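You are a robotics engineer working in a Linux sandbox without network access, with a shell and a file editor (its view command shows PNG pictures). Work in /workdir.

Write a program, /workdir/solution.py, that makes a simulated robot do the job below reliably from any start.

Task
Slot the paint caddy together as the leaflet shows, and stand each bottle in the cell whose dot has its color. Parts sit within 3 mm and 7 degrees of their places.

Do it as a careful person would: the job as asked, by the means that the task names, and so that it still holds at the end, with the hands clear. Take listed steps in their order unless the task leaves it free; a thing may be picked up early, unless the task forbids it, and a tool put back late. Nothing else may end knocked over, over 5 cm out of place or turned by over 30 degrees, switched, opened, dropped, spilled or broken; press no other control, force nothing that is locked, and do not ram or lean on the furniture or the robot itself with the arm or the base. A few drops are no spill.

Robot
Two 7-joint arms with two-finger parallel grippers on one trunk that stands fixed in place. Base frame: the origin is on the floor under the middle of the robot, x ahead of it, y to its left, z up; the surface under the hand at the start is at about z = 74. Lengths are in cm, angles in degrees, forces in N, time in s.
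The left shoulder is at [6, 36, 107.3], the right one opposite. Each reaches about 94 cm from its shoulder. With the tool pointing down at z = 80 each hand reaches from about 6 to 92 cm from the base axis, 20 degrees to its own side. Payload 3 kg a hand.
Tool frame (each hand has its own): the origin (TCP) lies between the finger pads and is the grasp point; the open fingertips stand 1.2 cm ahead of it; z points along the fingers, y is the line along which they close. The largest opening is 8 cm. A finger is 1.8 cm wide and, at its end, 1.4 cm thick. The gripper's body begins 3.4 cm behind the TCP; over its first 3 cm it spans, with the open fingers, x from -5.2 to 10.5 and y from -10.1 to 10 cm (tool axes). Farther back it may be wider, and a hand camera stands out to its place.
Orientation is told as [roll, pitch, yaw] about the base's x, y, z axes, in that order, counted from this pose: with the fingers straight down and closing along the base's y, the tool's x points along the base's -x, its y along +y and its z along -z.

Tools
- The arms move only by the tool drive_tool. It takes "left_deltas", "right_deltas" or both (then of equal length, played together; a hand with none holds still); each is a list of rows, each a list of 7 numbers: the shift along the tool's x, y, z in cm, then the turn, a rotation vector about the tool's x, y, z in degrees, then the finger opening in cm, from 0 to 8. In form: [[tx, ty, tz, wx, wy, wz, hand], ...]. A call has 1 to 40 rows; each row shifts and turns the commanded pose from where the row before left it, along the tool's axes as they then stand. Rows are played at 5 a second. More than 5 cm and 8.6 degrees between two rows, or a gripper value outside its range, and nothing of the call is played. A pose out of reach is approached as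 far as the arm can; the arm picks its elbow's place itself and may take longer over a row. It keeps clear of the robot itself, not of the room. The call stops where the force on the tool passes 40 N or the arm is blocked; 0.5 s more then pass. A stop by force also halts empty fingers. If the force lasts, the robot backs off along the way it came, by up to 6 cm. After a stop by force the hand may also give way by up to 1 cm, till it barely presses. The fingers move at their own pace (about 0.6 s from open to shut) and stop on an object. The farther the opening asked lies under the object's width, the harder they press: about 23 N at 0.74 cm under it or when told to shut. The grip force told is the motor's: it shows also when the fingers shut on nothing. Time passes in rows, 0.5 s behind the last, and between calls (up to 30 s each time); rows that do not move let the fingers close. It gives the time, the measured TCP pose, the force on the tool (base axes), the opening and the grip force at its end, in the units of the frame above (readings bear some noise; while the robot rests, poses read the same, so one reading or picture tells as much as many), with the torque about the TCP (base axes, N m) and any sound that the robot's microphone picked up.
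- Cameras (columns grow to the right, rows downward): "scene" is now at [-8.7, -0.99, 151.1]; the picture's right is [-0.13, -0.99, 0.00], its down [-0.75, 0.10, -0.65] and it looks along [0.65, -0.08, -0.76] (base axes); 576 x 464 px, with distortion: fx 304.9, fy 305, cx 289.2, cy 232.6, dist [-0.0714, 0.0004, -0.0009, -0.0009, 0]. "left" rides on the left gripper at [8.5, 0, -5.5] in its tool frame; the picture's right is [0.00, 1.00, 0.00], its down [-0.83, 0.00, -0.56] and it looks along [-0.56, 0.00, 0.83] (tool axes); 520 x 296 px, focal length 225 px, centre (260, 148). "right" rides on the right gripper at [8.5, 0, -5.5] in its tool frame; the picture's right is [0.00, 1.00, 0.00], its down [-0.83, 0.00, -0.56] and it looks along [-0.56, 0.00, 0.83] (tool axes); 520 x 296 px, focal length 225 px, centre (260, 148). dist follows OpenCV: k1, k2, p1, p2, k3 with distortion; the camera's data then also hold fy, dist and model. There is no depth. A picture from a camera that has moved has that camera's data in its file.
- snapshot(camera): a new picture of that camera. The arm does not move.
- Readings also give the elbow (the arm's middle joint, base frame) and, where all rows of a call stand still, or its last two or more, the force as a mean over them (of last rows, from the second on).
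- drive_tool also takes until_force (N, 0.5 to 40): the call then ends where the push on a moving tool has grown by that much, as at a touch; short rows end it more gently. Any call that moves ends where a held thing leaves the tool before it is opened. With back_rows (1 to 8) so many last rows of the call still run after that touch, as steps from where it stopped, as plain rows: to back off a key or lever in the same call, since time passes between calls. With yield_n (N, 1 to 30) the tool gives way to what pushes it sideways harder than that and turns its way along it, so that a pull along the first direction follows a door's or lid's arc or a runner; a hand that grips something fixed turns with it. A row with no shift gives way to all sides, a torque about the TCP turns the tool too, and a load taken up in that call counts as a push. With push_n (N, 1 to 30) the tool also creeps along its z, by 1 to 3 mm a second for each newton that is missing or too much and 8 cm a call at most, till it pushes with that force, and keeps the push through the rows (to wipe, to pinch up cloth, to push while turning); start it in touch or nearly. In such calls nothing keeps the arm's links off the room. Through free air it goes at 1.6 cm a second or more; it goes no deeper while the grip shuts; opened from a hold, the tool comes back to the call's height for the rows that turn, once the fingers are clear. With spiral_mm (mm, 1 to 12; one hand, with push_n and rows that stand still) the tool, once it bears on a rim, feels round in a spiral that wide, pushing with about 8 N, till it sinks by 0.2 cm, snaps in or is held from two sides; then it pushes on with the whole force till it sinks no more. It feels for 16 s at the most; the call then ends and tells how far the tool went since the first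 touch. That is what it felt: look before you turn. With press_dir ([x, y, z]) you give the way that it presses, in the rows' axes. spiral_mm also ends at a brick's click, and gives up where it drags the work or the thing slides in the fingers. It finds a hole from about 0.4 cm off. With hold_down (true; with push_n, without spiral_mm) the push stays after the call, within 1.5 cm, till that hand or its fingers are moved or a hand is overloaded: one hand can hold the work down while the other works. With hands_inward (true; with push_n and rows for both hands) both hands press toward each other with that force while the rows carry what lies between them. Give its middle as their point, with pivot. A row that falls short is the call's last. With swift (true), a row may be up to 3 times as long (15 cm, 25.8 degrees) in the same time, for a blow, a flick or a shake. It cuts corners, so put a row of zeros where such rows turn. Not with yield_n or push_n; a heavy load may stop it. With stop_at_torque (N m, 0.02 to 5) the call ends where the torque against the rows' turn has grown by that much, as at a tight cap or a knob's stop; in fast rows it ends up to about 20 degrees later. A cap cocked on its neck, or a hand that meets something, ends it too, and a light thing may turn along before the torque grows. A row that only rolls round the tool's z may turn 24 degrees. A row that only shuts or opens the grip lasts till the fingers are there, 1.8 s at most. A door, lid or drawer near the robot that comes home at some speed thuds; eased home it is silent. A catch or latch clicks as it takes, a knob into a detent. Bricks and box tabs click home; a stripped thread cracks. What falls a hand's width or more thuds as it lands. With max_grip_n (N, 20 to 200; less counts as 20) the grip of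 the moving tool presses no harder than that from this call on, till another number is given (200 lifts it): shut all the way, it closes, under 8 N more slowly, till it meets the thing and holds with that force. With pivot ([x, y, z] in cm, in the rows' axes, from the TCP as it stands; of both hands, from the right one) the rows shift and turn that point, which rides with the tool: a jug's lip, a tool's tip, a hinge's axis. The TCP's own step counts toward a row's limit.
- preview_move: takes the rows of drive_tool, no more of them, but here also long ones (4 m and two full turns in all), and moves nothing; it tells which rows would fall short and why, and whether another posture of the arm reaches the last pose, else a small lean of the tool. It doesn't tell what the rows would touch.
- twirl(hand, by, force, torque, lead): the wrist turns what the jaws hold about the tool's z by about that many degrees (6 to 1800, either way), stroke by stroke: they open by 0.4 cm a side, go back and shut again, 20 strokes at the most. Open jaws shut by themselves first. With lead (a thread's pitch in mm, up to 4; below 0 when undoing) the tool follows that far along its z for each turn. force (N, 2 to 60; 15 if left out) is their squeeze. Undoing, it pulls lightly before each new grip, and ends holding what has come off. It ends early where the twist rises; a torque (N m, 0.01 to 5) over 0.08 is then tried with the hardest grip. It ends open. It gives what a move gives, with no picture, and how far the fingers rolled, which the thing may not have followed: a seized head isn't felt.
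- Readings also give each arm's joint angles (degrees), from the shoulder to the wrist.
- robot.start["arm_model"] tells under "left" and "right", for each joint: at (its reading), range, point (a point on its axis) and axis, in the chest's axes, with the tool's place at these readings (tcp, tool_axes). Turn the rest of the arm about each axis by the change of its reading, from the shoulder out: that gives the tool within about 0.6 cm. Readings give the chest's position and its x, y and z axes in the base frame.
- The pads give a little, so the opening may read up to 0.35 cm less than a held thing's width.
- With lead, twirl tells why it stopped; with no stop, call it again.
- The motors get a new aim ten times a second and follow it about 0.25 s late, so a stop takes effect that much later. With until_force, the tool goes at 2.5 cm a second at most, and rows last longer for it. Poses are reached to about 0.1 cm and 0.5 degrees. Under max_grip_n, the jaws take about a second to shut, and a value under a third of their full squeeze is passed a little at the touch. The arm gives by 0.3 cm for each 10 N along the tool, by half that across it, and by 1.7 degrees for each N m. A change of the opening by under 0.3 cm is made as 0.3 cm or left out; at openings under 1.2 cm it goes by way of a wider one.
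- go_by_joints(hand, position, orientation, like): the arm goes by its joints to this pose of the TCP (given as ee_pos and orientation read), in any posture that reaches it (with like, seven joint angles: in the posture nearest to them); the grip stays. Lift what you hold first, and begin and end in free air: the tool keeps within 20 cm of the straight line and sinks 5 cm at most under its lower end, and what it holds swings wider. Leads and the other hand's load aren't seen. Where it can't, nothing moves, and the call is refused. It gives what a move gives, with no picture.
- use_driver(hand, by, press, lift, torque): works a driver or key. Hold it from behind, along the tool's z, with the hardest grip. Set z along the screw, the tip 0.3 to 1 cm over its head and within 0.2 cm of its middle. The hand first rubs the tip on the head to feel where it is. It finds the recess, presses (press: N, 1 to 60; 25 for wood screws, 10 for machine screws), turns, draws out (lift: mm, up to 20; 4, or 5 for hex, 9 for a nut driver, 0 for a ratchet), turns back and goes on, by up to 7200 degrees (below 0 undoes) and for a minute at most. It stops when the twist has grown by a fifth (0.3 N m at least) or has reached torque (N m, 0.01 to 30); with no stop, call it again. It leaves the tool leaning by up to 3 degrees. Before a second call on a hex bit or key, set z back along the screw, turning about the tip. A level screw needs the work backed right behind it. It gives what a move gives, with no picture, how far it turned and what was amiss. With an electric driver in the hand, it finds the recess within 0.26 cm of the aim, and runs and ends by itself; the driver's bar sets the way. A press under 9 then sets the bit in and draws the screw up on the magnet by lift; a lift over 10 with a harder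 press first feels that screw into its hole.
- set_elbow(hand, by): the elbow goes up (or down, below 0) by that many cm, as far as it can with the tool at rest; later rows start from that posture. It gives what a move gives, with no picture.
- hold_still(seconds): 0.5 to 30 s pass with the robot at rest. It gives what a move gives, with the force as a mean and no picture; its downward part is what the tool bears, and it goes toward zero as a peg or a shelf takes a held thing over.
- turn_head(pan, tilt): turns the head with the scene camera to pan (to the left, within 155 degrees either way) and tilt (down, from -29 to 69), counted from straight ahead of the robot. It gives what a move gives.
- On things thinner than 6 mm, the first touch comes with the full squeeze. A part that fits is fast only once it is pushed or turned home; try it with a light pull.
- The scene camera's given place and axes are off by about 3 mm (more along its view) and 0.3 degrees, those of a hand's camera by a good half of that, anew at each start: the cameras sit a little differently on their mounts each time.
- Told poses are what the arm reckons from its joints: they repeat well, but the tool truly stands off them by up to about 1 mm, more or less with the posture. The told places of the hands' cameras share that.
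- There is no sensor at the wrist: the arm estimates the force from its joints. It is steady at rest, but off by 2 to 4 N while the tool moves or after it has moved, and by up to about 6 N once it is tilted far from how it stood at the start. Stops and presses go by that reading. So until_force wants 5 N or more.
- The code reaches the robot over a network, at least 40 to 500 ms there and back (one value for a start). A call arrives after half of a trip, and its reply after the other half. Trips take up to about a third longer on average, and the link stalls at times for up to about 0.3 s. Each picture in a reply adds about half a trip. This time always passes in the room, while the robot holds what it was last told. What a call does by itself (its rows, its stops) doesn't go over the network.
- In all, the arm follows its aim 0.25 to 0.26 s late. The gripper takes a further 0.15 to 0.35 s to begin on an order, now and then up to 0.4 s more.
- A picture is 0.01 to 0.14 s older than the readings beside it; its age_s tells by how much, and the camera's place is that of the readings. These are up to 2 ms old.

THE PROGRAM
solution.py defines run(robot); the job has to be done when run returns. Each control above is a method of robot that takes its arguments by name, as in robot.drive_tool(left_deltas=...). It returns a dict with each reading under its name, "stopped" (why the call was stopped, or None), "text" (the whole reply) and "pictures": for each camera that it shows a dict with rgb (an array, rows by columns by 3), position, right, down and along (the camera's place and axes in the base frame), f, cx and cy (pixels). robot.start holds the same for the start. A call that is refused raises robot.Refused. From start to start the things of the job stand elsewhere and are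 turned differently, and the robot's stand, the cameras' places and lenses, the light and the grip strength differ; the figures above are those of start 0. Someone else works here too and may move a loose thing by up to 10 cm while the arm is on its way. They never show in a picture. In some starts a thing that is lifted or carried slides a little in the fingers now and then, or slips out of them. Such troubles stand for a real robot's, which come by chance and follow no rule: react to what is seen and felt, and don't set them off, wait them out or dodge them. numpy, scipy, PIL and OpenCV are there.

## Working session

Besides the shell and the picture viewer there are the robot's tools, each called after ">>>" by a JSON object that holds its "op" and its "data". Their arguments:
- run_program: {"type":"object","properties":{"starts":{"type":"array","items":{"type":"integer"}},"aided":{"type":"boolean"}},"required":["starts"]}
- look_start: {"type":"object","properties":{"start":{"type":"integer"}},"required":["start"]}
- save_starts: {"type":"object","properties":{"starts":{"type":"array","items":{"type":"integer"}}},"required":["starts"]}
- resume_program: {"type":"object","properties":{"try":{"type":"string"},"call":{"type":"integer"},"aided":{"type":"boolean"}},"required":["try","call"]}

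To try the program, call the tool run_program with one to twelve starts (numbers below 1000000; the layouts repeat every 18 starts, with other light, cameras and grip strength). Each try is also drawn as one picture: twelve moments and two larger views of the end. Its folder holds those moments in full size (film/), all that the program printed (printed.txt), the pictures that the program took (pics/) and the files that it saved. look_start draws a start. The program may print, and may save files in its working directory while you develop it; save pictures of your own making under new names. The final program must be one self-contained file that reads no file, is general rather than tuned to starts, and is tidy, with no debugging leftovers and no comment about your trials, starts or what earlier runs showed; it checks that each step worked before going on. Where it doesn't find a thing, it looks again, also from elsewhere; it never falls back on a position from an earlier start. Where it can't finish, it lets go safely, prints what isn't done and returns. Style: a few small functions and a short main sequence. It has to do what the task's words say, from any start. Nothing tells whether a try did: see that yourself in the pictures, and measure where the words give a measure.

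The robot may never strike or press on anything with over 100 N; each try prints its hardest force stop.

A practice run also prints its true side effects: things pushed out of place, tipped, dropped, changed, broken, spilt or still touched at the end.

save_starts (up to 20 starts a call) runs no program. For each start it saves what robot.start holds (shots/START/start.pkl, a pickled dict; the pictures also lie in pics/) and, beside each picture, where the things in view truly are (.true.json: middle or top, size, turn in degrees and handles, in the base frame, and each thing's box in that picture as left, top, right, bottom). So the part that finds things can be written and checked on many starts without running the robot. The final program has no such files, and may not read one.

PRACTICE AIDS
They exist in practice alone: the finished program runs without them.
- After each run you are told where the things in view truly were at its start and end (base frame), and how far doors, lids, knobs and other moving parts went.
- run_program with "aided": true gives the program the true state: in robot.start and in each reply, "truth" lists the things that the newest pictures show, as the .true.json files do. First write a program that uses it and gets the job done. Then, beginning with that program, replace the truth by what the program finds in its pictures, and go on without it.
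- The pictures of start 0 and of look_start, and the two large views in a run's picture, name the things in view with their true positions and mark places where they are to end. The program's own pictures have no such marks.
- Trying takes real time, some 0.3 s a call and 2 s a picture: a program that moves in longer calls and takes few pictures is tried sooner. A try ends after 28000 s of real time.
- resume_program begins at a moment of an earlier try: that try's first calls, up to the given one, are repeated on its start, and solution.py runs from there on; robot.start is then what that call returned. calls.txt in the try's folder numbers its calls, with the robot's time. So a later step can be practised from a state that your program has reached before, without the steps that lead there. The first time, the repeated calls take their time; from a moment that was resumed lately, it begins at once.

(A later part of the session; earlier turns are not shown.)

```bash
cd /workdir && cat dev/p6_bench.py | grep -v '# DEV$'
```

```text
# ---------------------------------------------------------------- what is known of the table

# Where the hands look from: which hand, the tool's place from the base's middle, its height, yaw and pitch.
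OVER_TABLE = ((0, -4, 2, 100, 0, -10), (0, 0, 24, 100, 75, 0), (0, -4, 27, 100, 0, 0), (0, 0, 32, 100, -80, 0),
              (1, -12, 0, 104, 0, 10), (1, 2, -4, 100, 90, 0), (1, -12, -22, 104, 0, 10), (1, 4, -24, 104, 0, 0),
              (1, 4, -42, 104, 0, 0), (1, -10, -42, 104, 0, 10))
# The shapes to search for, and whether they lie.
STANCES = (HANDLE, False), (DIVIDER, False), (SIDE, False), (BOTTLE, False), (BOTTLE, True)


class Bench:
    """The caddy as far as it is built, the parts that are still loose, and the two hands."""

    def __init__(self, robot):
        self.base, self.home, self.dots, self.area = None, np.zeros(3), None, None
        self.hands = Hand(robot, 'left', self.home), Hand(robot, 'right', self.home)
        self.loose, self.filled, self.racks, self.leaflets, self.phantoms = [], [], [], [], []
        self.first_views, self.known = {}, False
        self.seats = ([Thing(DIVIDER, flat(0, y, -GROOVE)) for y in SLOTS[::-1]]
                      + [Thing(SIDE, flat(x, 0, 0, 90)) for x in (PITCH, -PITCH)] + [Thing(HANDLE, flat(0, 0, 0, 90))]
                      + [Thing(BOTTLE, flat(x, y, 0)) for x, y in CELLS])

    def seated(self, seat):
        return Thing(seat.shape, self.base @ seat.pose)

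    def caddy(self, *but):
        return [Thing(BASE, self.base)] + [self.seated(seat) for seat in self.filled if seat not in but]

    def things(self, *but):
        return self.caddy(*but) + [thing for thing in self.leaflets + self.racks + self.loose if thing not in but]

    def open_seats(self, shape=None):
        return [seat for seat in self.seats if seat not in self.filled and shape in (None, seat.shape)]

    def missing(self, shape=None):
        about = self.loose + [hand.load for hand in self.hands if hand.load]
        return len(self.open_seats(shape)) - sum(shape in (None, thing.shape) for thing in about)

    def inside(self, point):
        """How far a point lies inside the rectangle that the parts on the mat took up at first."""
        return np.min(np.minimum(point[..., :2] - self.area[0], self.area[1] - point[..., :2]), -1)

    def relief(self, *but):
        """The heights of all else, where a part whose place is not known may be anywhere."""
        if not self.known:
            return Relief([], FLOOR + HANDLE.height)
        lost = [FLOOR + shape.height for shape, _ in STANCES if self.missing(shape) > 0]
        return Relief(self.things(*but), max(lost, default=MAT))

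    def other(self, hand):
        return self.hands[hand is self.hands[0]]

    def park(self, hand):
        goal = hand.berth(hand.sign)
        if norm(hand.pose[:3, 3] - goal[:3, 3]) > 1:
            hand.unwind(self.relief())
            hand.travel(goal, self.relief())

    def call(self, hand, goal):
        """Brings a hand to a goal, with the other one out of the way."""
        self.park(self.other(hand))
        hand.unwind(self.relief())
        hand.travel(goal, self.relief())

    def look_from(self, hand, x, y, z, yaw=0.0, pitch=0.0):
        """A view from a place told from where the base was at first, or from as near to it as the arm comes."""
        goal = tool(self.home[0] + x, self.home[1] + y, z, 0, pitch)
        middle = hand.angles(goal)[2]
        goal = tool(*goal[:3, 3], np.clip(yaw, middle - 140, middle + 140), pitch)
        while hand.stretch(goal) > 69:
            goal = shifted(goal, unit(hand.shoulder - goal[:3, 3]) * (1, 1, 0))
        self.call(hand, goal)
        return hand.look()

    def locate(self):
        """Finds the base from high up, and on it how each camera sits on its hand and how sharp it is."""
        for x in (46, 58, 36):
            for hand in self.hands:
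                hand.travel(tool(x, 24 * hand.sign, 112), self.relief())
            share = self.find_caddy([hand.look() for hand in self.hands])
            if share > 0.5:
                break
        else:
            raise Trouble('the base was not found')
        self.home[:] = self.base[:3, 3]
        for hand in self.hands[::-1]:
            views = [self.look_from(hand, -6, 0, 96, yaw) for yaw in (70 * hand.sign, -80 * hand.sign, 0)]
            hand.gain = np.clip(0.85 / np.mean([view.sharpness for view in views]), 1, 1.6) ** 1.3
            level = flat(*self.base[:2, 3], FLOOR, yaw_of(self.base))
            self.base, share = fit([Thing(BASE, level)], views, [1, 1, 0, 0, 0, 3], spans=(6, 4, 2.5, 1.5, 1.5), mount=True)
            if share < 0.5:
                raise Trouble('the base was not seen clearly')
            hand.mount = inv(views[0].told) @ views[0].pose
        self.dots = dot_tints(self.base, views)

    def survey(self):
        """Looks over the table, checks what is built and finds the other parts; if need be from elsewhere too."""
        self.known, views, earlier = False, [], []
        if self.dots is None:
            self.locate()
        for shift in (0, 5, -4):
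            more = [self.look_from(self.hands[k], x + shift, y - shift, *rest) for k, x, y, *rest in OVER_TABLE]
            views, earlier = views + more, earlier + self.first_views.get(shift, [None] * len(more))
            self.take_stock(views, earlier)
            if self.area is None:
                self.first_views[shift] = more
            if not self.missing():
                break
        self.known = True
        if self.area is None:
            self.map_table(views)

    def map_table(self, views):
        """Notes what stays where it is: the area of the mat, the racks and the leaflet."""
        feet = np.vstack([thing.cloud for thing in self.things() if thing.upright and thing.pose[2, 3] > MAT - 0.4])
        self.area = feet[:, :2].min(0), feet[:, :2].max(0)
        self.racks = [Thing(Rack(thing.shape), flat(*thing.pose[:2, 3], MAT, yaw_of(thing.pose)))
                      for thing in self.loose if thing.shape is not BOTTLE]
        leaflet = Thing(LEAFLET, flat(self.home[0] + 23, self.home[1] + 21, TABLE))
        for spans in (((-5, 5), (0, 0), (-10, 10)), ((-0.3, 0.3), (-8, 8), (0, 0))):
            moves = np.array([flat(x, y, 0, yaw) for x, y, yaw in block(*spans, step=0.3)])
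            leaflet = scan(leaflet, views, moves, self.things())[1]
        self.leaflets = [leaflet]

    def take_stock(self, views, earlier):
        """Forgets the parts that are no longer where they were, and searches for them."""
        self.find_caddy(views)
        seen = [(settle if thing.fallen else refine)(thing, views, self.things(thing)) for thing in self.loose]
        self.loose = [thing for sure, thing in seen if sure > 0.34]
        self.search(views, earlier)
        self.find_caddy(views)
        self.follow_caddy(views, self.loose)
        seen, missing = {seat: self.in_seat(seat, views) for seat in self.filled}, self.missing()
        for seat, (sure, thing) in seen.items():
            if sure < 0.22:
                self.filled.remove(seat)
            elif not self.sits(thing, seat) and not self.locked(seat):
                self.filled.remove(seat)
                self.loose.append(thing)
        if self.missing() > missing:
            self.search(views, earlier)
        self.match_paints(views)

    def find_caddy(self, views):
        """Finds the caddy where it was, or else anywhere. Gives the share of its outline that shows."""
        def fitted(base):
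            parts = [Thing(BASE, base)] + [Thing(seat.shape, base @ seat.pose) for seat in self.filled]
            return fit(parts, views, [1, 1, 0.1, 0, 0, 3], self.loose, spans=(6, 4, 2, 1.5))

        results = [(None, -1) if self.base is None else fitted(self.base)]
        if results[0][1] < 0.5:
            results += [fitted(T) for level in (FLOOR, FLOOR + SIDE.height) for T in guesses(BASE, views, (), level, False)]
        base, share = max(results, key=lambda result: result[1])
        self.base = base if share > 0.25 or self.base is None else self.base
        return share

    def in_seat(self, seat, views):
        """How surely the views show a part in or just over a seat, and the part where they show it."""
        if seat.shape is BOTTLE:
            moves = shifts(block((-0.3, 0.3), (-0.3, 0.3), (0, 0), step=0.15))
        else:
            rises, leans = np.arange(0, 1.7, 0.2), range(-9, 10, 3) if seat.shape is DIVIDER else [0]
            moves = np.array([pose(Z * (a + b) / 2, (lean, np.degrees((a - b) / seat.shape.length), 0))
                              for a, b, lean in itertools.product(rises, rises, leans)])
        costs = 0.08 * moves[:, 2, 3] + 0.2 * np.abs(moves[:, 2, 1])
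        sure, thing = scan(self.seated(seat), views, moves, self.things(seat), costs)
        surer, settled = settle(thing, views, self.things(seat))
        return (surer, settled) if surer > sure + 0.07 else (sure, Thing(thing.shape, thing.pose, fallen=True))

    def locked(self, seat):
        """Whether other parts in the caddy keep this one from being taken out."""
        return any(other.shape is not DIVIDER and (seat.shape is DIVIDER or other.shape is BOTTLE) for other in self.filled)

    def search(self, views, earlier):
        """Finds the missing parts on the table, and once the work has begun also wherever they may have fallen."""
        def on_level(level, shape, lying):
            found = candidates(shape, self.missing(shape) + (14 if level == MAT else 4), views, self.things(), level, lying)
            return [(sure - 0.04 - 0.1 * lying, thing) for sure, thing in found
                    if shape is BOTTLE or abs(thing.middle[0] - self.home[0]) < 17]

        def wanted():
            return ((shape, lying) for shape, lying in STANCES if self.missing(shape) > 0)

        doubtful, least = [], 0.39 - 0.003 * len(views)
        for stance in wanted():
            found = on_level(MAT, *stance)
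            self.accept(found, 0.48 if self.racks else least)
            doubtful += found
        if self.missing() and self.racks:
            sketches = [Sketch(view, self.things(), before) for view, before in zip(views, earlier)]
            lines = lines_in(sketches, lambda points: (self.inside(points) > -14)
                             & (points[:, 2] - MAT < np.maximum(18 + 3 * self.inside(points), 4)))
            found = [self.in_seat(seat, views) for seat in self.open_seats() if self.missing(seat.shape) > 0]
            found += [result for shape, lying in wanted() if not lying for result in strays(shape, sketches, lines, self.things())]
            self.accept(found, 0.55)
            found += [result for stance in wanted() for level in (FLOOR, FLOOR + NOTCH, FLOOR + SIDE.height)
                      for result in on_level(level, *stance)]
            self.accept(found + doubtful, least)

    def forget(self, thing):
        """Gives up a find that may have been a false one, so that the part is searched for anew."""
        self.loose.remove(thing)
        self.phantoms.append(thing)

    def doubt(self, thing):
        """How much less a find counts: if a closer look did not bear it out before, or if it rests on nothing known."""
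        ground = MAT if not self.racks or self.inside(thing.middle) > -8 else TABLE
        floats = thing.cloud[:, 2].min() > ground + 0.5 and all(
            other.shape.gap(apply(inv(other.pose), thing.cloud[::3])).min() > 0.7 for other in self.things())
        return 0.15 * floats + 0.1 * sum(overlap(thing, [phantom]) for phantom in self.phantoms)

    def accept(self, found, least):
        """Adds the surest of some finds to the loose parts."""
        found = sorted(((sure - self.doubt(thing), thing) for sure, thing in found), key=lambda result: -result[0])
        for sure, thing in found:
            if sure > least and self.missing(thing.shape) > 0 and not overlap(thing, self.things()):
                self.loose.append(thing)

    def match_paints(self, views):
        """Gives each loose bottle the open cell whose dot is most like its paint."""
        tints = {thing: paint(thing, views, self.things(thing)) for thing in self.loose if thing.shape is BOTTLE}
        bottles, seats = [thing for thing in tints if tints[thing] is not None], self.open_seats(BOTTLE)
        if bottles:
            dots = self.dots[[self.seats[-len(CELLS):].index(seat) for seat in seats]]
            unlike = norm(np.array([tints[bottle][:4] for bottle in bottles])[:, None] - dots)
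            for i, j in zip(*linear_sum_assignment(unlike ** 2)):
                bottles[i].seat = seats[j]
        for thing, seat in itertools.product(list(self.loose), self.open_seats()):
            if thing.shape is seat.shape and (thing.shape is not BOTTLE or thing.seat is seat) and self.sits(thing, seat):
                self.loose.remove(thing)
                self.filled.append(seat)

    def sits(self, thing, seat):
        """Whether a thing is home in a seat."""
        T = inv(self.seated(seat).pose) @ thing.pose
        if thing.shape is BOTTLE:
            return norm(T[:2, 3]) < 1 and abs(T[2, 3]) < 0.5 and T[2, 2] > 0.99
        level = abs(T[2, 3]) < 0.3 and abs(T[2, 0]) * thing.shape.length < 0.4
        return level and norm(T[:2, 3]) < 0.5 and min(abs(T[0, 0]), T[2, 2]) > 0.996

    def follow_caddy(self, views, others):
        """Corrects the caddy's pose by some views."""
        self.base = flat(*self.base[:2, 3], FLOOR, yaw_of(self.base))
        T, share = fit(self.caddy(), views, [0.4, 0.4, 0.12, 0.15, 0.15, 1], others)
        if share < 0.3:
            raise Trouble('the caddy is not where it was')
        self.base = T
```

```bash
cd /workdir && cat dev/p7_plan.py | grep -v '# DEV$'
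```

```text
# ---------------------------------------------------------------- planning a grip

# A grip: the tool's pose in a thing's frame, the width held, the room to spare on the way in,
# and how much deeper the fingers go if they meet nothing.
Grip = namedtuple('Grip', 'cost pose width slack sink', defaults=[0.0])
Plan = namedtuple('Plan', 'cost hand grip start goal')
SPOTS = {BOTTLE: [0], DIVIDER: [0, 2.2, -2.2], SIDE: [0, 4.4, -4.4, 8.8, -8.8], HANDLE: [0, 4.5, -4.5]}
# Where a plate can be held between two edges: how far from its middle, and the edges' heights.
BANDS = {DIVIDER: [(2.2, 0, 5.6), (4.6, 0, 5.6)], SIDE: [(0, 0, 4.8), (4.4, 0, 4.8), (8.8, 0, 4.8)],
         HANDLE: [(0, 13, 14.6), (2, 13, 14.6), (11.4, 0, 4.8)]}
TILTS, FLIPS = range(-48, 49, 12), (np.eye(4), spin(Z, 180))


def top_grips(shape, spots=()):
    """The ways to hold a thing by its top."""
    depth, width = (0.6, 2.5) if shape is BOTTLE else (0.8, THICK)
    return [Grip(abs(x) / 5 + (tilt / 20) ** 2, pose((x, 0, shape.height - depth), Y * tilt) @ DOWN, width, 2.0)
            for x in (*SPOTS[shape], *spots) for tilt in TILTS]


def tight_grips(shape):
    """The ways to hold a thing by its top, with those for where there is little room for the fingers."""
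    grips = top_grips(shape, (4.6, -4.6) if shape is DIVIDER else ())
    return grips + [Grip(grip.cost + 4 + 4 * rise, shifted(grip.pose, Z * rise), grip.width, 1.0, rise)
                    for grip in grips if grip.pose[2, 2] < -0.97 for rise in (0, 0.7, 1.4)]


def body_grips(heights, tilts, flips):
    """Ways to hold a bottle by its body, with the wrist leaning toward the cap by tilt."""
    return [Grip(abs(height - 4.2) / 2 + (tilt / 20) ** 2, pose(Z * height, Y * (tilt + 90)) @ flip @ pose(-0.35 * Z), 3.4, 1.4)
            for height in heights for tilt in tilts for flip in flips]


def stray_grips(shape):
    """The ways to hold a plate other than by its top: by two edges, or by its faces from an end or from below."""
    grips = []
    for (x, low, high), sign, flip in itertools.product(BANDS[shape], (1, -1), FLIPS):
        T, cost, width = pose((sign * x, 0, (low + high) / 2), X * 90) @ flip, x / 5, high - low
        grips += [Grip(cost + 2 + abs(roll) / 4, T @ spin(X, roll) @ pose(Z * (width * abs(roll) / 115 - 1.25)), width, 0.9, 0.8)
                  for roll in range(-18, 19, 6)]
        grips += [Grip(cost + (tilt / 20) ** 2, T @ spin(Y, tilt) @ pose(-0.4 * Z), width, 0.9 if low else 2.0)
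                  for tilt in TILTS[::2]]
    rims = [(shape.length / 5, pose((shape.length / 2 - 0.8, 0, 3.2), Y * -90))]
    rims += [(abs(x) / 5, pose((x, 0, 0.8))) for x in SPOTS[shape]]
    return grips + [Grip(cost + (tilt / 20) ** 2, T @ spin(Y, tilt) @ flip, THICK, 2.0)
                    for cost, T in rims for tilt in TILTS[::2] for flip in FLIPS]


def alike(shape, T):
    """The poses in which a thing looks the same."""
    return [T @ spin(Z, yaw) for yaw in range(0, 360, 180 if shape is not BOTTLE else 30 if T[2, 2] > 0.9 else 10)]


def starts_of(thing):
    """The poses in which a thing can be taken; a standing plate may be pulled a little askew, at a cost."""
    top = pose(Z * thing.shape.height)
    leans = (0, 4, -4, 7, -7, 10, -10) if thing.upright and thing.shape is not BOTTLE else (0,)
    return [(abs(lean), T @ top @ spin(X, lean) @ inv(top)) for T in alike(thing.shape, thing.pose) for lean in leans]


def way_out(T):
    """The steepest way along which open fingers at a tool pose slide off what lies between them."""
    return unit(Z - T[2, 1] * T[:3, 1])


def movable(bench, but):
    return [thing for thing in bench.loose if thing.shape is BOTTLE and thing.upright and thing is not but]


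def cost_of(choice):
    return choice[0]


class Room:
    """The room that a hand has to move one thing. Standing bottles can be set aside, at a cost."""

    def __init__(self, bench, thing):
        self.fixed = Relief(bench.things(thing, *movable(bench, thing)), min(MAT, thing.cloud[:, 2].min()))
        self.bottles = Relief(movable(bench, thing), TABLE - 2)

    def cheapest(self, hand, grip, poses, slack):
        """Of a thing's poses, which come with costs, the one in which the hand holds it most easily."""
        best, cloud = (np.inf, None), hand_cloud(grip.width + slack)
        downward = [(cost + hand.effort(T @ grip.pose), T) for cost, T in poses if (T @ grip.pose)[2, 2] < -0.5]
        for cost, T in sorted(downward, key=cost_of):
            if cost >= best[0]:
                break
            points = hand.cloud(T @ grip.pose, cloud)
            cost += self.fixed.crowding(points) + (8 if self.bottles.lift(points, 0.6) > 0 else self.bottles.crowding(points))
            best = min(best, (cost, T), key=cost_of)
        return best


def fits(shape, grip):
    """Whether the hand's body keeps off the thing that it holds."""
    return shape.gap(apply(grip.pose, BODY)).min() > 0.4


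def plan(bench, thing, grips, goals):
    """The cheapest way to take a thing to one of the goals, which come with costs."""
    room, starts, best = Room(bench, thing), starts_of(thing), Plan(np.inf, None, None, None, None)
    for grip, hand in itertools.product(sorted(grips, key=cost_of), bench.hands):
        if grip.cost < best.cost and fits(thing.shape, grip):
            pick, start = room.cheapest(hand, grip, starts, grip.slack)
            if grip.cost + pick < best.cost:
                put, goal = room.cheapest(hand, grip, goals, 0.6)
                best = min(best, Plan(grip.cost + pick + put, hand, grip, start, goal), key=cost_of)
    if best.hand is None:
        raise NoWay(f'no hand can move the {thing.shape.name} as it should')
    return best


def meeting(bench, relief, shape, first, second):
    """The best pose in the air, with its cost, at which a plate passes from one plan's hand to another's."""
    a, b = first.grip.pose[:3, 2], second.grip.pose[:3, 2]
    between = frames((first.grip.pose + second.grip.pose)[None, :3, 3] / 2, a + b, a - b)[0]
    best = np.inf, None
    for x, y, yaw, pitch in itertools.product((-9, 0, 8), (24, 12, 0), (0, 30, -30), (0, 18)):
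        T = tool(bench.home[0] + x, bench.home[1] + y, MAT, 0, pitch) @ spin(Z, -yaw - 90 - 90 * first.hand.sign) @ inv(between)
        points = [way.hand.cloud(T @ way.grip.pose, BODY[::5]) for way in (first, second)]
        rise = relief.lift(np.vstack([apply(T, shape.cloud[::9]), *points]), 1.6) + 2
        T = shifted(T, Z * rise)
        best = min(best, (rise / 5 + sum(way.hand.effort(T @ way.grip.pose) for way in (first, second)), T), key=cost_of)
    return best


def plan_passing(bench, plate):
    """Plans for one hand to pick a fallen plate up somehow, and for the other to take its top and rack it."""
    shape, room, relief, best = plate.shape, Room(bench, plate), bench.relief(plate), (np.inf,)
    starts, goals, wide = starts_of(plate), resting_goals(bench, plate), (4.6, -4.6) if shape is DIVIDER else ()
    firsts = [Plan(grip.cost + cost, hand, grip, start, None) for grip in stray_grips(shape) if fits(shape, grip)
              for hand in bench.hands for cost, start in [room.cheapest(hand, grip, starts, grip.slack)]]
    seconds = [Plan(grip.cost + cost, hand, grip, None, goal) for top in top_grips(shape, wide) for flip in FLIPS
               for grip in [top._replace(pose=top.pose @ flip)] if fits(shape, grip)
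               for hand in bench.hands for cost, goal in [room.cheapest(hand, grip, goals, 0.6)]]
    pairs = [(a.cost + b.cost, a, b) for a in firsts for b in seconds if a.hand is not b.hand and a.cost + b.cost < np.inf]
    near = cKDTree(hand_cloud(4))
    for cost, first, second in sorted(pairs, key=cost_of):
        if cost + 8 > best[0]:
            break
        gap = near.query(apply(inv(first.grip.pose) @ second.grip.pose, hand_cloud(2.6)[::3]), distance_upper_bound=3)[0].min()
        if gap > 2:
            extra, T = meeting(bench, relief, shape, first, second)
            best = min(best, (cost + extra, first._replace(goal=T), second._replace(start=T)), key=cost_of)
    if best[0] == np.inf:
        raise NoWay(f'no hand can pick the fallen {shape.name} up')
    return best[1:]


def in_the_way(bench, thing, way):
    """The loose bottles that the hand would touch where it takes or leaves a thing."""
    points = np.vstack([way.hand.cloud(T @ way.grip.pose, hand_cloud(way.grip.width + slack))
                        for T, slack in ((way.start, way.grip.slack), (way.goal, 0.6))])
    return [bottle for bottle in movable(bench, thing) if Relief([bottle], TABLE - 2).lift(points, 0.6) > 0]


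def free_spots(bench, thing, count):
    """Roomy places on the mat, with costs, best where both hands reach. The plates need room round the caddy."""
    offsets = grid(np.arange(-16, 17, 2.0), np.arange(-40, 41, 2.0), [0]).reshape(-1, 3)
    free = np.abs(offsets[:, 1]) > 23 if bench.open_seats(HANDLE) else (np.abs(offsets[:, 1]) > 17) | (offsets[:, 0] < -11)
    spots = bench.base[:3, 3] + offsets[free]
    spots = spots[bench.inside(spots) > 1]
    room = norm(np.vstack([other.cloud[::7] for other in bench.things(thing)])[:, None, :2] - spots[:, :2]).min(0)
    reach = np.max([norm((spots - hand.shoulder)[:, :2]) for hand in bench.hands], 0)
    costs = (np.maximum(12 - room, 0) + np.maximum(7 - bench.inside(spots), 0) / 2 + norm(spots - thing.middle) / 20
             + 8 * (thing.fallen and thing.upright) * (reach > 76))
    chosen = []
    for k in np.argsort(costs):
        if room[k] > 4 and len(chosen) < count and all(norm(spots[k] - spots[j]) > 3 for j in chosen):
            chosen.append(k)
    return [(costs[k], flat(*spots[k, :2], MAT)) for k in chosen]


def rack_spots(bench, plate):
    """The places in empty racks, with costs. A plate that is too long for a rack sticks out at one end."""
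    for rack in bench.racks:
        others, short = Relief(bench.things(plate, rack), TABLE - 2), rack.shape.plate.length < plate.shape.length
        for T in (rack.pose @ pose(X * x) for x in ((-2.3, 2.3) if short else (0,))):
            if others.lift(apply(T, plate.shape.cloud), 0.6) < 0:
                yield norm(rack.middle - plate.middle) / 20 + 2 * (rack.shape.plate is not plate.shape) + 3 * short, T


def resting_goals(bench, thing):
    """Where a thing can stand till it is needed: a bottle on the mat, a plate in an empty rack."""
    spots = free_spots(bench, thing, 6) if thing.shape is BOTTLE else rack_spots(bench, thing)
    return [(cost, T) for cost, spot in spots for T in alike(thing.shape, spot)]


def seat_goals(bench, seat):
    """The poses in which a thing may be let go in its seat; a bottle may slide the last bit down its cell."""
    drops = (0, 0.7, 1.4, 2.1) if seat.shape is BOTTLE else (0,)
    return [(drop, shifted(T, Z * drop)) for T in alike(seat.shape, bench.seated(seat).pose) for drop in drops]


def plan_standing(bench, bottle):
    """Plans to stand a bottle up with the hand aslant; where there is no room for that, to lay it in the open."""
    slanted = body_grips([6.5], [40, 45], FLIPS[:1])
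    if bench.inside(bottle.middle) > 0:
        with suppress(NoWay):
            return plan(bench, bottle, slanted, resting_goals(bench, bottle))
    others = Relief(bench.things(bottle))
    goals = [(cost, T @ LYING) for cost, spot in free_spots(bench, bottle, 5) for T in alike(BOTTLE, spot)
             if norm((spot[:3, 3] - bottle.middle)[:2]) > 2]
    goals = [(cost + min(hand.effort(T @ slanted[0].pose) for hand in bench.hands)
              + others.crowding(apply(T @ slanted[0].pose, BODY)), T) for cost, T in goals]
    grips = body_grips([4.2, 1.8, 6.5], TILTS, FLIPS)
    return plan(bench, bottle, grips + [Grip(grip.cost + 5, grip.pose @ pose(-0.8 * Z), grip.width, 1.0, 0.8) for grip in grips], goals)


def drags(bench, thing, centre):
    """The shifts, with costs, that take a lying thing to where it can be gripped, or at least further into the open."""
    others, cloud = bench.things(thing), thing.cloud[::3]
    raised, fixed = Relief(others, TABLE - 2), Room(bench, thing).fixed
    near = cKDTree(np.vstack([other.cloud[::5, :2] for other in others if other.cloud[:, 2].max() > cloud[:, 2].min() + 0.2]))
    grips = [grip for grip in stray_grips(thing.shape) if fits(thing.shape, grip)] if thing.shape in (SIDE, HANDLE) else []
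    hands = [apply(T, hand_cloud(grip.width + grip.slack)[::2]) for grip in grips for T in [thing.pose @ grip.pose]
             if T[2, 2] < -0.5 and min(hand.effort(T) for hand in bench.hands) < np.inf]
    steps = raised.depths(cloud, 0.2)
    give = steps[steps < 1.8].max(initial=0.2) + 0.15

    def rubbing(by):
        return np.sum(raised.depths(cloud + by, 0.2) > give)

    def openness(by):
        return np.minimum(near.query((cloud + by)[:, :2])[0], 8).mean()

    for way in ring(1, 24) @ spin(Z, 7.5 - yaw_of(bench.base))[:3, :3]:
        free = rubs = 0
        for length, by in enumerate(np.outer(range(1, 22), way), 1):
            if rubbing(by) > 1.5 * rubbing(0) or bench.inside(centre + by) < min(2, bench.inside(centre) - 0.5):
                break
            free = min(free + 1, 3) if any(fixed.lift(points + by, 0.2) < 0 for points in hands) else 0
            gain, rubs = openness(by) - openness(0), rubs + rubbing(by)
            if free or gain > 0.3:
                cost = length / 2 - 10 - 4 * free if free else length / 10 - 3 * gain
                yield cost + rubs / 20 + 6 * (raised.lift(cloud + by, 0.2) > -0.5), by


def plan_drag(bench, thing):
    """Plans for a fingertip to draw a thing that cannot be gripped where it lies into the open."""
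    if np.abs(thing.pose[2, ::2]).max() > 0.6 or BASE.gap(apply(inv(bench.base), thing.cloud)).min() < -0.35:
        raise NoWay(f'the {thing.shape.name} does not lie flat')
    room, best = Relief(bench.things(thing)), Plan(np.inf, None, None, None, None)
    centre = apply(thing.pose, Z * thing.shape.height * 0.42)
    top = thing.cloud[norm((thing.cloud - centre)[:, :2]) < 1.4, 2].max()
    sink = Z * (top - MAT - THICK) * (thing.shape is DIVIDER)
    for cost, by in sorted(drags(bench, thing, centre), key=cost_of):
        for hand, yaw, tilt in itertools.product(bench.hands, range(0, 360, 30), (0, 20)):
            tips = flat(*centre[:2], top + 0.1, yaw) @ spin(Y, -tilt) @ DOWN @ pose(-1.2 * Z - X * 0.9 * (tilt > 0))
            extra = tilt / 10 + max(hand.effort(T) for T in (tips, shifted(tips, by))) / 4 if cost < best.cost else np.inf
            if cost + extra < best.cost:
                points = hand.cloud(tips, BODY)
                extra += max(room.crowding(points + share * (by - sink)) for share in np.linspace(0, 1, 6))
                best = min(best, Plan(cost + extra, hand, None, tips, shifted(tips, by)), key=cost_of)
    if best.hand is None:
        raise NoWay(f'the {thing.shape.name} cannot be drawn into the open')
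    return best
```

```bash
cd /workdir && cat dev/p8_steps.py | grep -v '# DEV$'
```

```text
# ---------------------------------------------------------------- taking and setting

# Where a part is tried, from where it seems to belong, along the tool's x and y: any other part, and a divider.
DITHERS = np.array([[(0, 0), (-0.08, 0), (0.22, 0), (-0.3, 0), (0, 0.14), (0, -0.14)],
                    [(0.03, 0), (0.08, 0), (0.15, 0), (-0.09, 0), (0.03, 0.07), (0.03, -0.07)]])


def lookouts(bench, hand, shape, grip):
    """Two tool poses, the handier first, above and to the side of a grip: they show a plate's faces too."""
    aside, relief = 3 if shape is BOTTLE else 3 + shape.height / 3, bench.relief()
    poses = [shifted(grip @ pose(Y * sign * aside), Z * 6) for sign in (1, -1, 0)]
    poses = [shifted(T, Z * max(0, relief.lift(hand.cloud(T, hand_cloud(hand.opening)), 1.6))) for T in poses]
    sides = sorted(poses[:2], key=lambda T: hand.stretch(T) + 0.3 * norm(T[:2, 3] - bench.base[:2, 3]))
    return [hand.within_reach(T) for T in [T for T in sides if hand.stretch(T, 0) < 72] + poses[2:]][:2]


def sight(bench, hand, thing, grip):
    """Corrects a thing's pose by looking at it from near where it will be gripped, unless it is hidden from there."""
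    poses, views = lookouts(bench, hand, thing.shape, grip), []
    for T in poses if thing.fallen else [shifted(grip, Z * 6)] if thing.shape is BOTTLE else poses[:1]:
        bench.call(hand, T)
        views.append(hand.look())
    if sum(len(outline_of(view, [thing], bench.things(thing))) for view in views) < 30:
        return
    sure, seen = (settle if thing.fallen else refine)(thing, views, bench.things(thing))
    if sure < 0.25:
        bench.forget(thing)
        raise Trouble(f'the {thing.shape.name} is not where it was')
    move = min((inv(thing.pose) @ T for T in alike(thing.shape, seen.pose)), key=lambda T: norm(turn_of(T)))
    if thing.shape is HANDLE and not thing.fallen:
        move[:3, 3] *= Y    # its ends do not show from here
    thing.pose = thing.pose @ move


def close_on(hand, shape, where, grip):
    """Slides the open fingers over a thing at a pose and shuts them."""
    goal = where @ grip.pose
    hand.move(goal @ pose(Z * grip.sink), step=0.25 if grip.sink else 0.5, until_force=6 if grip.sink else 10)
    if norm(hand.pose[:3, 3] - goal[:3, 3]) > 0.25 + grip.sink and (inv(goal) @ hand.pose)[2, 3] < -0.25:
        raise Trouble(f'the hand met something on its way to the {shape.name}')
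    hand.grip(0)
    if not -0.4 < hand.width - grip.width < 0.25:
        raise Trouble(f'the fingers did not close on the {shape.name}')
    held = inv(grip.pose)
    hand.load = Thing(shape, shifted(held, (inv(hand.pose) @ where - held)[:3, 3] * (1, 0, 1)))
    hand.taken, hand.change = hand.load.pose, np.zeros(2)


def inward(bench, hand):
    """A shift that takes a held bottle away from the mat's near edge, as far as there is room."""
    cloud = hand.held.cloud
    wanted = np.clip(bench.area[0][0] + 3 - cloud[:, 0].min(), 0, 3)
    if hand.load.shape is BOTTLE and wanted and cloud[:, 2].min() > MAT - 0.4:
        others, points = Relief(bench.things(), TABLE - 2), np.vstack([cloud, hand.cloud(hand.pose, hand_cloud(hand.width))])
        shares = itertools.takewhile(lambda share: others.lift(points + share * (X * wanted + Z * 2), 0.6) < 0, (1 / 3, 2 / 3, 1))
        return X * wanted * max(shares, default=0)
    return 0


def take(bench, thing, way):
    """Looks at a thing from close by, grips it and lifts it a little."""
    hand, grip, turn = way.hand, way.grip, inv(thing.pose) @ way.start
    hand.opening = min(grip.width + grip.slack, 8)
    sight(bench, hand, thing, way.start @ grip.pose)
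    goal = thing.pose @ turn @ grip.pose
    hand.travel(shifted(goal, way_out(goal) * 3.7), bench.relief())
    close_on(hand, thing.shape, thing.pose @ turn, grip)
    bench.loose.remove(thing)
    view, hand.origin = hand.look(), thing.pose @ turn
    doubt = 5 if thing.fallen else 1
    spread = doubt * np.array([0.05, 0.05, 0.05, 0.3, 0.2, 0.3])
    steps = doubt * block((-0.08, 0.08), (0, 0), (-0.04, 0.04), step=0.02)
    held = scan(hand.held, [view], shifts(steps), bench.things(), 0.2 * norm(steps))[1]
    hand.load.pose = hand.taken = inv(hand.pose) @ fit([held], [view], spread, bench.things(), spans=(2, 1.5))[0]
    hand.load.seat = thing.seat
    hand.move(shifted(hand.pose, Z * 2 + inward(bench, hand)), step=0.5)


def track(hand, view, others, swung=False):
    """Finds how far the held thing has slid down between the pads since it was taken, or swung at a touch."""
    shape, taken = hand.load.shape, hand.pose @ hand.taken
    steps = grid(np.arange(-0.32, 1.6, 0.08), np.arange(-8, 8.1, 1) if swung else [0]).reshape(-1, 2)
    steps = steps[hand.change[0] + steps[:, 0] > -0.1]
    poses = [shifted(hand.pose @ spin(Y, swing) @ hand.taken, -Z * slide) for slide, swing in hand.change + steps]
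    costs = np.abs(steps) @ ((0.2, shape.height / 1700) if swung else (0.04, 0))
    score, thing = scan(Thing(shape, taken), [view], inv(taken) @ poses, others, costs)
    T, share = fit([thing], [view], [0.03, 0.05, 0.06, 0.3, 0.5, 0.3], others, spans=(2.5, 1.5, 1.5))
    if share > 0.2:
        hand.change = hand.change + steps[norm((poses - thing.pose).reshape(-1, 16)).argmin()]
        hand.load.pose = inv(hand.pose) @ T


def observe(bench, hand, swung=False):
    """Corrects the poses of the caddy and of the held thing, and gives the view."""
    view = hand.look()
    bench.follow_caddy([view], bench.loose + [hand.held])
    track(hand, view, bench.things(), swung)
    return view


def let_go(hand):
    hand.load = None
    hand.grip(min(hand.width + 0.8, 8))
    hand.move(shifted(hand.pose, way_out(hand.pose) * 4), step=1.5)


def confirm(bench, hand, seat):
    """Looks whether the plate that the hand has just left is home in its seat."""
    bench.call(hand, lookouts(bench, hand, seat.shape, shifted(hand.pose, -4 * Z))[0])
    view = hand.look()
    bench.follow_caddy([view], bench.loose + [bench.seated(seat)])
    score, thing = bench.in_seat(seat, [view])
    if score < 0.25 or not bench.sits(thing, seat):
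        raise Trouble(f'the {seat.shape.name} is not home in its place')


def insert(bench, hand, seat, goal):
    """Brings the held thing over its seat, lines it up by sight and lowers it in."""
    shape, goal = seat.shape, inv(bench.base) @ goal
    drop = goal[2, 3] - seat.pose[2, 3]
    entry = (GROOVE if shape is DIVIDER else SIDE.height) - drop

    def aim(offset):
        return bench.base @ shifted(goal, offset) @ inv(hand.load.pose)

    bench.call(hand, aim(X * np.sign(goal[0, 3]) * (shape is BOTTLE) + Z * (entry + 2.5)))
    observe(bench, hand)
    axes = unit((inv(bench.base) @ hand.pose)[:3, :2].T * (1, 1, 0))
    for dither in DITHERS[int(shape is DIVIDER)] @ axes:
        hand.move(aim(Z * (entry + 0.8)), step=1)
        observe(bench, hand)
        hand.move(aim(dither + Z * (entry + 0.3)))
        touched = hand.move(aim(dither - Z * 0.3 * (drop < 0.1)), step=0.3, until_force=7)
        left = (inv(bench.base @ goal) @ hand.held.pose)[2, 3]
        if left < (0.25 if shape is DIVIDER else 1.0):
            let_go(hand)
            if shape is not BOTTLE:
                confirm(bench, hand, seat)
            bench.filled.append(seat)
            return
        hand.move(shifted(hand.pose, Z * (entry + 0.8 - left)), step=1)
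        view = observe(bench, hand, swung=shape is not HANDLE or abs(left - NOTCH - 0.2) > 0.2)
        unlocked = [other for other in bench.filled if shape is not DIVIDER and not bench.locked(other)]
        if not all(bench.sits(bench.in_seat(other, [view])[1], other) for other in unlocked):
            break
    raise Trouble(f'the {shape.name} does not go into its place')


def set_down(bench, hand, goal):
    """Lowers the held thing till it rests at a goal, feeling for the gap if that is in a rack, and lets go."""
    thing = hand.load
    bench.call(hand, shifted(goal, Z * 4) @ inv(thing.pose))
    track(hand, hand.look(), bench.things())
    for aside in (0, 0.12, -0.12, 0.24, -0.24, 0.36, -0.36):
        aim = goal @ pose(Y * aside) @ inv(thing.pose)
        hand.move(shifted(aim, Z * 2.7), step=1)
        touched = hand.move(shifted(aim, Z * -0.5), step=0.3, until_force=6)
        left = hand.pose[2, 3] - aim[2, 3]
        if left < 1.05:
            let_go(hand)
            thing.pose, thing.fallen = goal, goal[2, 3] > MAT + 2 or (thing.shape is not BOTTLE and goal[2, 2] < 0.98)
            bench.loose.append(thing)
            return
        hand.move(shifted(hand.pose, Z * (2.8 - left)), step=1)
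        if left > 2.35 or thing.shape is BOTTLE:
            break
    raise Trouble(f'something is in the way where the {thing.shape.name} should stand')


def track_sag(hand, views):
    """Finds how a plate that is held by its edges has turned between the pads."""
    turns = np.array([pose(turn=turn) for turn in block((-14, 14), (-7, 7), (0, 0), step=0.7)])
    found = [settle(hand.held, views, ())]
    for swing in range(-39, 40, 13):
        load = spin(Y, swing) @ hand.load.pose
        found.append(settle(scan(Thing(hand.load.shape, hand.pose @ load), views, inv(load) @ turns @ load)[1], views, ()))
    sure, seen = max(found, key=lambda result: result[0] - norm(turn_of(inv(hand.held.pose) @ result[1].pose)) / 300)
    if sure > 0.3:
        hand.load.pose = inv(hand.pose) @ seen.pose


def pass_on(bench, first, second):
    """Hands the plate that one plan's hand holds over to the other's."""
    giver, taker, shape = first.hand, second.hand, first.hand.load.shape
    giver.move(shifted(giver.pose, Z * 4), step=1)
    track_sag(giver, [giver.look()])
    bench.call(giver, first.goal @ inv(giver.load.pose))
    view = giver.look()
    track_sag(giver, [view])
    taker.opening = second.grip.width + second.grip.slack
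    away = unit(taker.pose[:3, 3] - giver.pose[:3, 3]) * (0, 1, 0)
    back = second.grip.pose @ pose(-10 * Z)
    taker.travel(shifted(giver.held.pose @ back, away * 10), bench.relief())
    taker.move(giver.held.pose @ back, step=2.5)
    track_sag(giver, [view, taker.look()])
    where = giver.held.pose
    taker.move(where @ back, where @ back @ pose(6 * Z), step=2.5)
    close_on(taker, shape, where, second.grip)
    taker.origin, giver.load = second.goal, None
    giver.grip(min(giver.width + first.grip.slack, 8))
    giver.move(giver.pose @ pose(-10 * Z), shifted(giver.pose @ pose(-10 * Z), -away * 10), step=2.5)


def carry(bench, thing, way, onward=None, seat=None):
    """Carries out a plan, into a seat or on by the other hand, unless a bottle has to be set aside first."""
    for bottle in in_the_way(bench, thing, way)[:1]:
        thing, onward, seat = bottle, None, None
        way = plan(bench, bottle, top_grips(BOTTLE), resting_goals(bench, bottle))
    last = onward or way
    try:
        take(bench, thing, way)
        if onward:
            pass_on(bench, way, onward)
        if seat:
            insert(bench, last.hand, seat, last.goal)
        else:
            set_down(bench, last.hand, last.goal)
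    except Trouble:
        way.hand.failed += [T @ way.grip.pose for T in (way.start, way.goal)]
        raise


def plan_righting(bench, thing):
    """The plans, for one hand or two, that bring a fallen thing back on its feet."""
    if thing.shape is not BOTTLE or thing.pose[2, 2] > 0.3:
        with suppress(NoWay):
            return [plan(bench, thing, tight_grips(thing.shape), resting_goals(bench, thing))]
    return [plan_standing(bench, thing)] if thing.shape is BOTTLE else plan_passing(bench, thing)


def put_right(bench, thing):
    carry(bench, thing, *plan_righting(bench, thing))


def clear_round(bench, thing):
    """Moves the standing plate or bottle that is nearest to a fallen thing away from it."""
    def distance(other):
        return norm((other.cloud - thing.middle)[:, :2]).min()

    seats = {bench.seated(seat): seat for seat in bench.filled if seat.shape is DIVIDER and not bench.locked(seat)}
    standing = [other for other in bench.loose if other.pose[2, 2] > 0.97 and other is not thing] + list(seats)
    for other in sorted((other for other in standing if distance(other) < 9), key=distance):
        places = {T.tobytes(): (cost, T, None) for cost, T in resting_goals(bench, other)}
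        if other.shape is DIVIDER:
            places |= {T.tobytes(): (cost, T, seat) for seat in bench.open_seats(DIVIDER) for cost, T in seat_goals(bench, seat)}
        goals = [(cost, T) for cost, T, _ in places.values() if distance(Thing(other.shape, T)) > 9.5]
        if other in seats:
            bench.filled.remove(seats[other])
            bench.loose.append(other)
        try:
            way = plan(bench, other, tight_grips(other.shape), goals)
        except NoWay:
            if other in seats:
                bench.filled.append(seats[other])
                bench.loose.remove(other)
            continue
        return carry(bench, other, way, seat=places[way.goal.tobytes()][2])
    raise NoWay(f'nothing round the {thing.shape.name} can be moved')


def drag(bench, thing):
    """Presses the shut fingers on a fallen thing and draws it into the open."""
    way = plan_drag(bench, thing)
    hand, by = way.hand, (way.goal - way.start)[:3, 3]
    hand.opening = 0
    bench.call(hand, shifted(way.start, Z * 2))
    if not hand.move(shifted(way.start, Z * -1), step=0.3, until_force=5):
        raise Trouble(f'the {thing.shape.name} is not where it was')
    count, axes = int(norm(by) / 0.5), hand.pose[:3, :3]
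    hand.drive([np.r_[by @ axes / count, 0, 0, 0]] * count, push_n=8, press_dir=(-Z @ axes).tolist())
    hand.pose = hand.measured
    hand.move(shifted(hand.pose, Z * 4))
    hand.opening = 8


def advance(bench):
    """Does the next piece of the job that can be done; what has fallen comes first."""
    fallen = sorted((thing for thing in bench.loose if thing.fallen), key=lambda thing: (thing.pose[2, 2] > 0.99, -thing.middle[2]))
    for remedy, thing in itertools.product((put_right, clear_round, drag), fallen):
        with suppress(NoWay):
            remedy(bench, thing)
            bench.known = False
            return
    seat = bench.open_seats()[0]
    due = [thing for thing in bench.loose if thing.shape is seat.shape and (thing.shape is not BOTTLE or thing.seat)]
    due.sort(key=lambda thing: (not thing.upright, norm((thing.middle - bench.base[:3, 3]) * (0.5, 1, 0))))
    for thing in due:
        with suppress(NoWay):
            if not thing.upright:
                return put_right(bench, thing)
            way = plan(bench, thing, top_grips(thing.shape), seat_goals(bench, thing.seat or seat))
            return carry(bench, thing, way, seat=thing.seat or seat)
    for thing in due:
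        if thing.fallen:
            bench.forget(thing)
        thing.fallen = True
    raise NoWay(f'no {seat.shape.name} can be {"reached" if due else "found"}')


def clear_hands(bench):
    """Puts back what a hand still holds, or else lowers it till it rests, and draws both hands away."""
    for hand in sorted(bench.hands, key=lambda hand: hand.load is not None):
        with suppress(Trouble):
            if hand.load:
                set_down(bench, hand, hand.origin)
        with suppress(Trouble):
            if hand.load:
                hand.move(shifted(hand.pose, Z * (TABLE - hand.held.cloud[:, 2].min())), step=0.3, until_force=6)
        with suppress(Trouble):
            let_go(hand)
        hand.opening = 8


def run(robot):
    bench, troubles = Bench(robot), []
    for _ in range(60):
        try:
            if not bench.known or not bench.open_seats():
                bench.survey()
            if not bench.open_seats():
                break
            advance(bench)
        except Trouble as trouble:
            print('Setback:', trouble)
            troubles.append(str(trouble))
            clear_hands(bench)
            bench.known = False
            if len(troubles) > 11 or troubles[-3:] == [str(trouble)] * 3 and isinstance(trouble, NoWay):
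                break
    for hand in bench.hands:
        with suppress(Trouble):
            bench.park(hand)
    if bench.open_seats():
        print('Not done: still to go into the caddy are', dict(Counter(seat.shape.name for seat in bench.open_seats())))
    else:
        print('The caddy is built, and each bottle stands in the cell of its colour.')
```

```bash
cd /workdir && cp solution.py dev/before_wrap.py && cat dev/ed.py && grep -n "touched" dev/p*.py | cut -c1-220; echo; awk 'length>120 && !/# DEV$/{print FILENAME":"FNR": "$0}' dev/p*.py
```

```text
def sub(f,*pairs):
    f='/workdir/dev/'+f; s=open(f).read()
    for a,b in pairs:
        assert a in s,(f,a)
        s=s.replace(a,b)
    open(f,'w').write(s)
def cut(f,a,b,new):
    """replace from the start of a up to the start of b (or the end)"""
    f='/workdir/dev/'+f; s=open(f).read(); i=s.index(a); j=s.index(b,i) if b else len(s)
    open(f,'w').write(s[:i]+new+s[j:])
dev/p8_steps.py:141:        touched = hand.move(aim(dither - Z * 0.3 * (drop < 0.1)), step=0.3, until_force=7)
dev/p8_steps.py:143:        note('  push', dither, touched, 'left %.2f' % left, hand.reply[hand.side + '_force'])  # DEV
dev/p8_steps.py:166:        touched = hand.move(shifted(aim, Z * -0.5), step=0.3, until_force=6)
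dev/p8_steps.py:167:        note('  down', aside, touched, 'left %.2f' % (hand.pose[2, 3] - aim[2, 3]))  # DEV

dev/p2_shapes.py:65:         self.distance = (cv2.distanceTransform(1 - mask, cv2.DIST_L2, 3) - cv2.distanceTransform(mask, cv2.DIST_L2, 3)) / 50
dev/p4_find.py:14:         columns, rows = np.clip(view.project(points[points[:, 2] > z]).round(), 0, np.subtract(covered.shape[::-1], 1)).astype(int).T
dev/p4_find.py:34:         np.add.at(kernel, tuple(cells.T), weights * ((ways[:, 0] + 1j * ways[:, 1]) * np.exp(1j * np.radians(yaw))) ** 2)
dev/p4_find.py:49:         return matches(line_map(views, level, known), BASE.table[:, :3], BASE.table[:, 3:6], 1, FLOOR, 5, range(-90, 90, 3))
dev/p4_find.py:52:         found = matches(line_map(views, np.mean(levels) + 1.7, known), *map(np.vstack, zip(*sides)), 1, 0, 40, range(0, 360, 5))
dev/p4_find.py:56:         return [T for z in levels for T in matches(line_map(views, z + 10, known), rings, unit(np.cross(Z, rings)), 1, z, 25, [0])]
dev/p4_find.py:59:     return matches(line_map(views, level + shape.height, known), rim, np.tile(X, (len(rim), 1)), weights, level, 60, range(-90, 90, 2))
dev/p4_find.py:119:     rough = [seek(Thing(shape, T), views, others, reach, rises=rises) for T in guesses(shape, views, known, level, lying)]
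dev/p4_find.py:122:         if len(tried) < count and all(norm(thing.middle - other.middle) > 0.7 for other in tried) and not overlap(thing, known):
dev/p4_find.py:150:         pixels, normal = np.linspace(ends[:, 0], ends[:, 1], 9, axis=1), unit(ends[:, 1:] - ends[:, :1])[..., ::-1] * (1, -1)
dev/p4_find.py:169:         (u, v), drawn = np.moveaxis(unit(self.view.project(points + 0.1 * ways) - at), -1, 0), self.view.read(at, self.image)
dev/p4_find.py:203:     starts, corners = frames(lines[:, 0], lines[:, 1] - lines[:, 0], Z + 0.01 * X), frames(rims[:, 0], rims[:, 1] - rims[:, 0], Y)
dev/p4_find.py:211:     T, share = fit([thing], views, [0.4, 0.4, 0.4, 4, 4, 4 * (thing.shape is not BOTTLE)], others, spans=(4, 3, 2, 1.5, 1.5))
dev/p4_find.py:223:             turned = frames(poses[:, :3, 3], poses[:, :3, 2], sketch.view.eye - poses[:, :3, 3]) if shape is BOTTLE else poses
dev/p4_find.py:229:         if len(tried) < count and all(np.abs(thing.pose - other.pose)[:3, 2:].max() > 0.6 for other in tried) and not overlap(thing, known):
dev/p5_hand.py:36:         discs = {m: cv2.getStructuringElement(cv2.MORPH_ELLIPSE, (2 * round(m / CELL) + 1,) * 2) for m in (0.2, 0.6, 1.6)}
dev/p5_hand.py:41:         return tuple(np.clip((points[:, :2] - PLAN[0, 0, :2]) / CELL + 0.5, 0, np.subtract(PLAN.shape[:2], 1)).astype(int).T)
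dev/p5_hand.py:120:         doubts = sum(np.abs(T - failed)[:3, :3].max() < 0.15 and norm((T - failed)[:3, 3]) < 2 for failed in self.failed)
dev/p5_hand.py:159:             rows += [np.r_[shift @ (self.pose @ pose(turn=turn * k / count))[:3, :3], turn] / count for k in range(count)]
dev/p5_hand.py:176:         if self.load and self.load.shape is BOTTLE and min((T @ self.load.pose)[2, 2] for T in (self.pose, goal)) > 0.98:
dev/p6_bench.py:93:             self.base, share = fit([Thing(BASE, level)], views, [1, 1, 0, 0, 0, 3], spans=(6, 4, 2.5, 1.5, 1.5), mount=True)
dev/p6_bench.py:160:             results += [fitted(T) for level in (FLOOR, FLOOR + SIDE.height) for T in guesses(BASE, views, (), level, False)]
dev/p6_bench.py:181:         return any(other.shape is not DIVIDER and (seat.shape is DIVIDER or other.shape is BOTTLE) for other in self.filled)
dev/p6_bench.py:186:             found = candidates(shape, self.missing(shape) + (14 if level == MAT else 4), views, self.things(), level, lying)
dev/p6_bench.py:203:             found += [result for shape, lying in wanted() if not lying for result in strays(shape, sketches, lines, self.things())]
dev/p6_bench.py:243:             if thing.shape is seat.shape and (thing.shape is not BOTTLE or thing.seat is seat) and self.sits(thing, seat):
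dev/p7_plan.py:32:     return [Grip(abs(height - 4.2) / 2 + (tilt / 20) ** 2, pose(Z * height, Y * (tilt + 90)) @ flip @ pose(-0.35 * Z), 3.4, 1.4)
dev/p7_plan.py:41:         grips += [Grip(cost + 2 + abs(roll) / 4, T @ spin(X, roll) @ pose(Z * (width * abs(roll) / 115 - 1.25)), width, 0.9, 0.8)
dev/p7_plan.py:91:             cost += self.fixed.crowding(points) + (8 if self.bottles.lift(points, 0.6) > 0 else self.bottles.crowding(points))
dev/p7_plan.py:121:         T = tool(bench.home[0] + x, bench.home[1] + y, MAT, 0, pitch) @ spin(Z, -yaw - 90 - 90 * first.hand.sign) @ inv(between)
dev/p7_plan.py:125:         best = min(best, (rise / 5 + sum(way.hand.effort(T @ way.grip.pose) for way in (first, second)), T), key=cost_of)
dev/p7_plan.py:138:     pairs = [(a.cost + b.cost, a, b) for a in firsts for b in seconds if a.hand is not b.hand and a.cost + b.cost < np.inf]
dev/p7_plan.py:143:         gap = near.query(apply(inv(first.grip.pose) @ second.grip.pose, hand_cloud(2.6)[::3]), distance_upper_bound=3)[0].min()
dev/p7_plan.py:162:     free = np.abs(offsets[:, 1]) > 23 if bench.open_seats(HANDLE) else (np.abs(offsets[:, 1]) > 17) | (offsets[:, 0] < -11)
dev/p7_plan.py:209:     return plan(bench, bottle, grips + [Grip(grip.cost + 5, grip.pose @ pose(-0.8 * Z), grip.width, 1.0, 0.8) for grip in grips], goals)
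dev/p7_plan.py:216:     near = cKDTree(np.vstack([other.cloud[::5, :2] for other in others if other.cloud[:, 2].max() > cloud[:, 2].min() + 0.2]))
dev/p7_plan.py:217:     grips = [grip for grip in stray_grips(thing.shape) if fits(thing.shape, grip)] if thing.shape in (SIDE, HANDLE) else []
dev/p7_plan.py:252:             extra = tilt / 10 + max(hand.effort(T) for T in (tips, shifted(tips, by))) / 4 if cost < best.cost else np.inf
dev/p8_steps.py:58:         others, points = Relief(bench.things(), TABLE - 2), np.vstack([cloud, hand.cloud(hand.pose, hand_cloud(hand.width))])
dev/p8_steps.py:59:         shares = itertools.takewhile(lambda share: others.lift(points + share * (X * wanted + Z * 2), 0.6) < 0, (1 / 3, 2 / 3, 1))
dev/p8_steps.py:186:         found.append(settle(scan(Thing(hand.load.shape, hand.pose @ load), views, inv(load) @ turns @ load)[1], views, ()))
dev/p8_steps.py:257:             places |= {T.tobytes(): (cost, T, seat) for seat in bench.open_seats(DIVIDER) for cost, T in seat_goals(bench, seat)}
dev/p8_steps.py:293:     fallen = sorted((thing for thing in bench.loose if thing.fallen), key=lambda thing: (thing.pose[2, 2] > 0.99, -thing.middle[2]))
```

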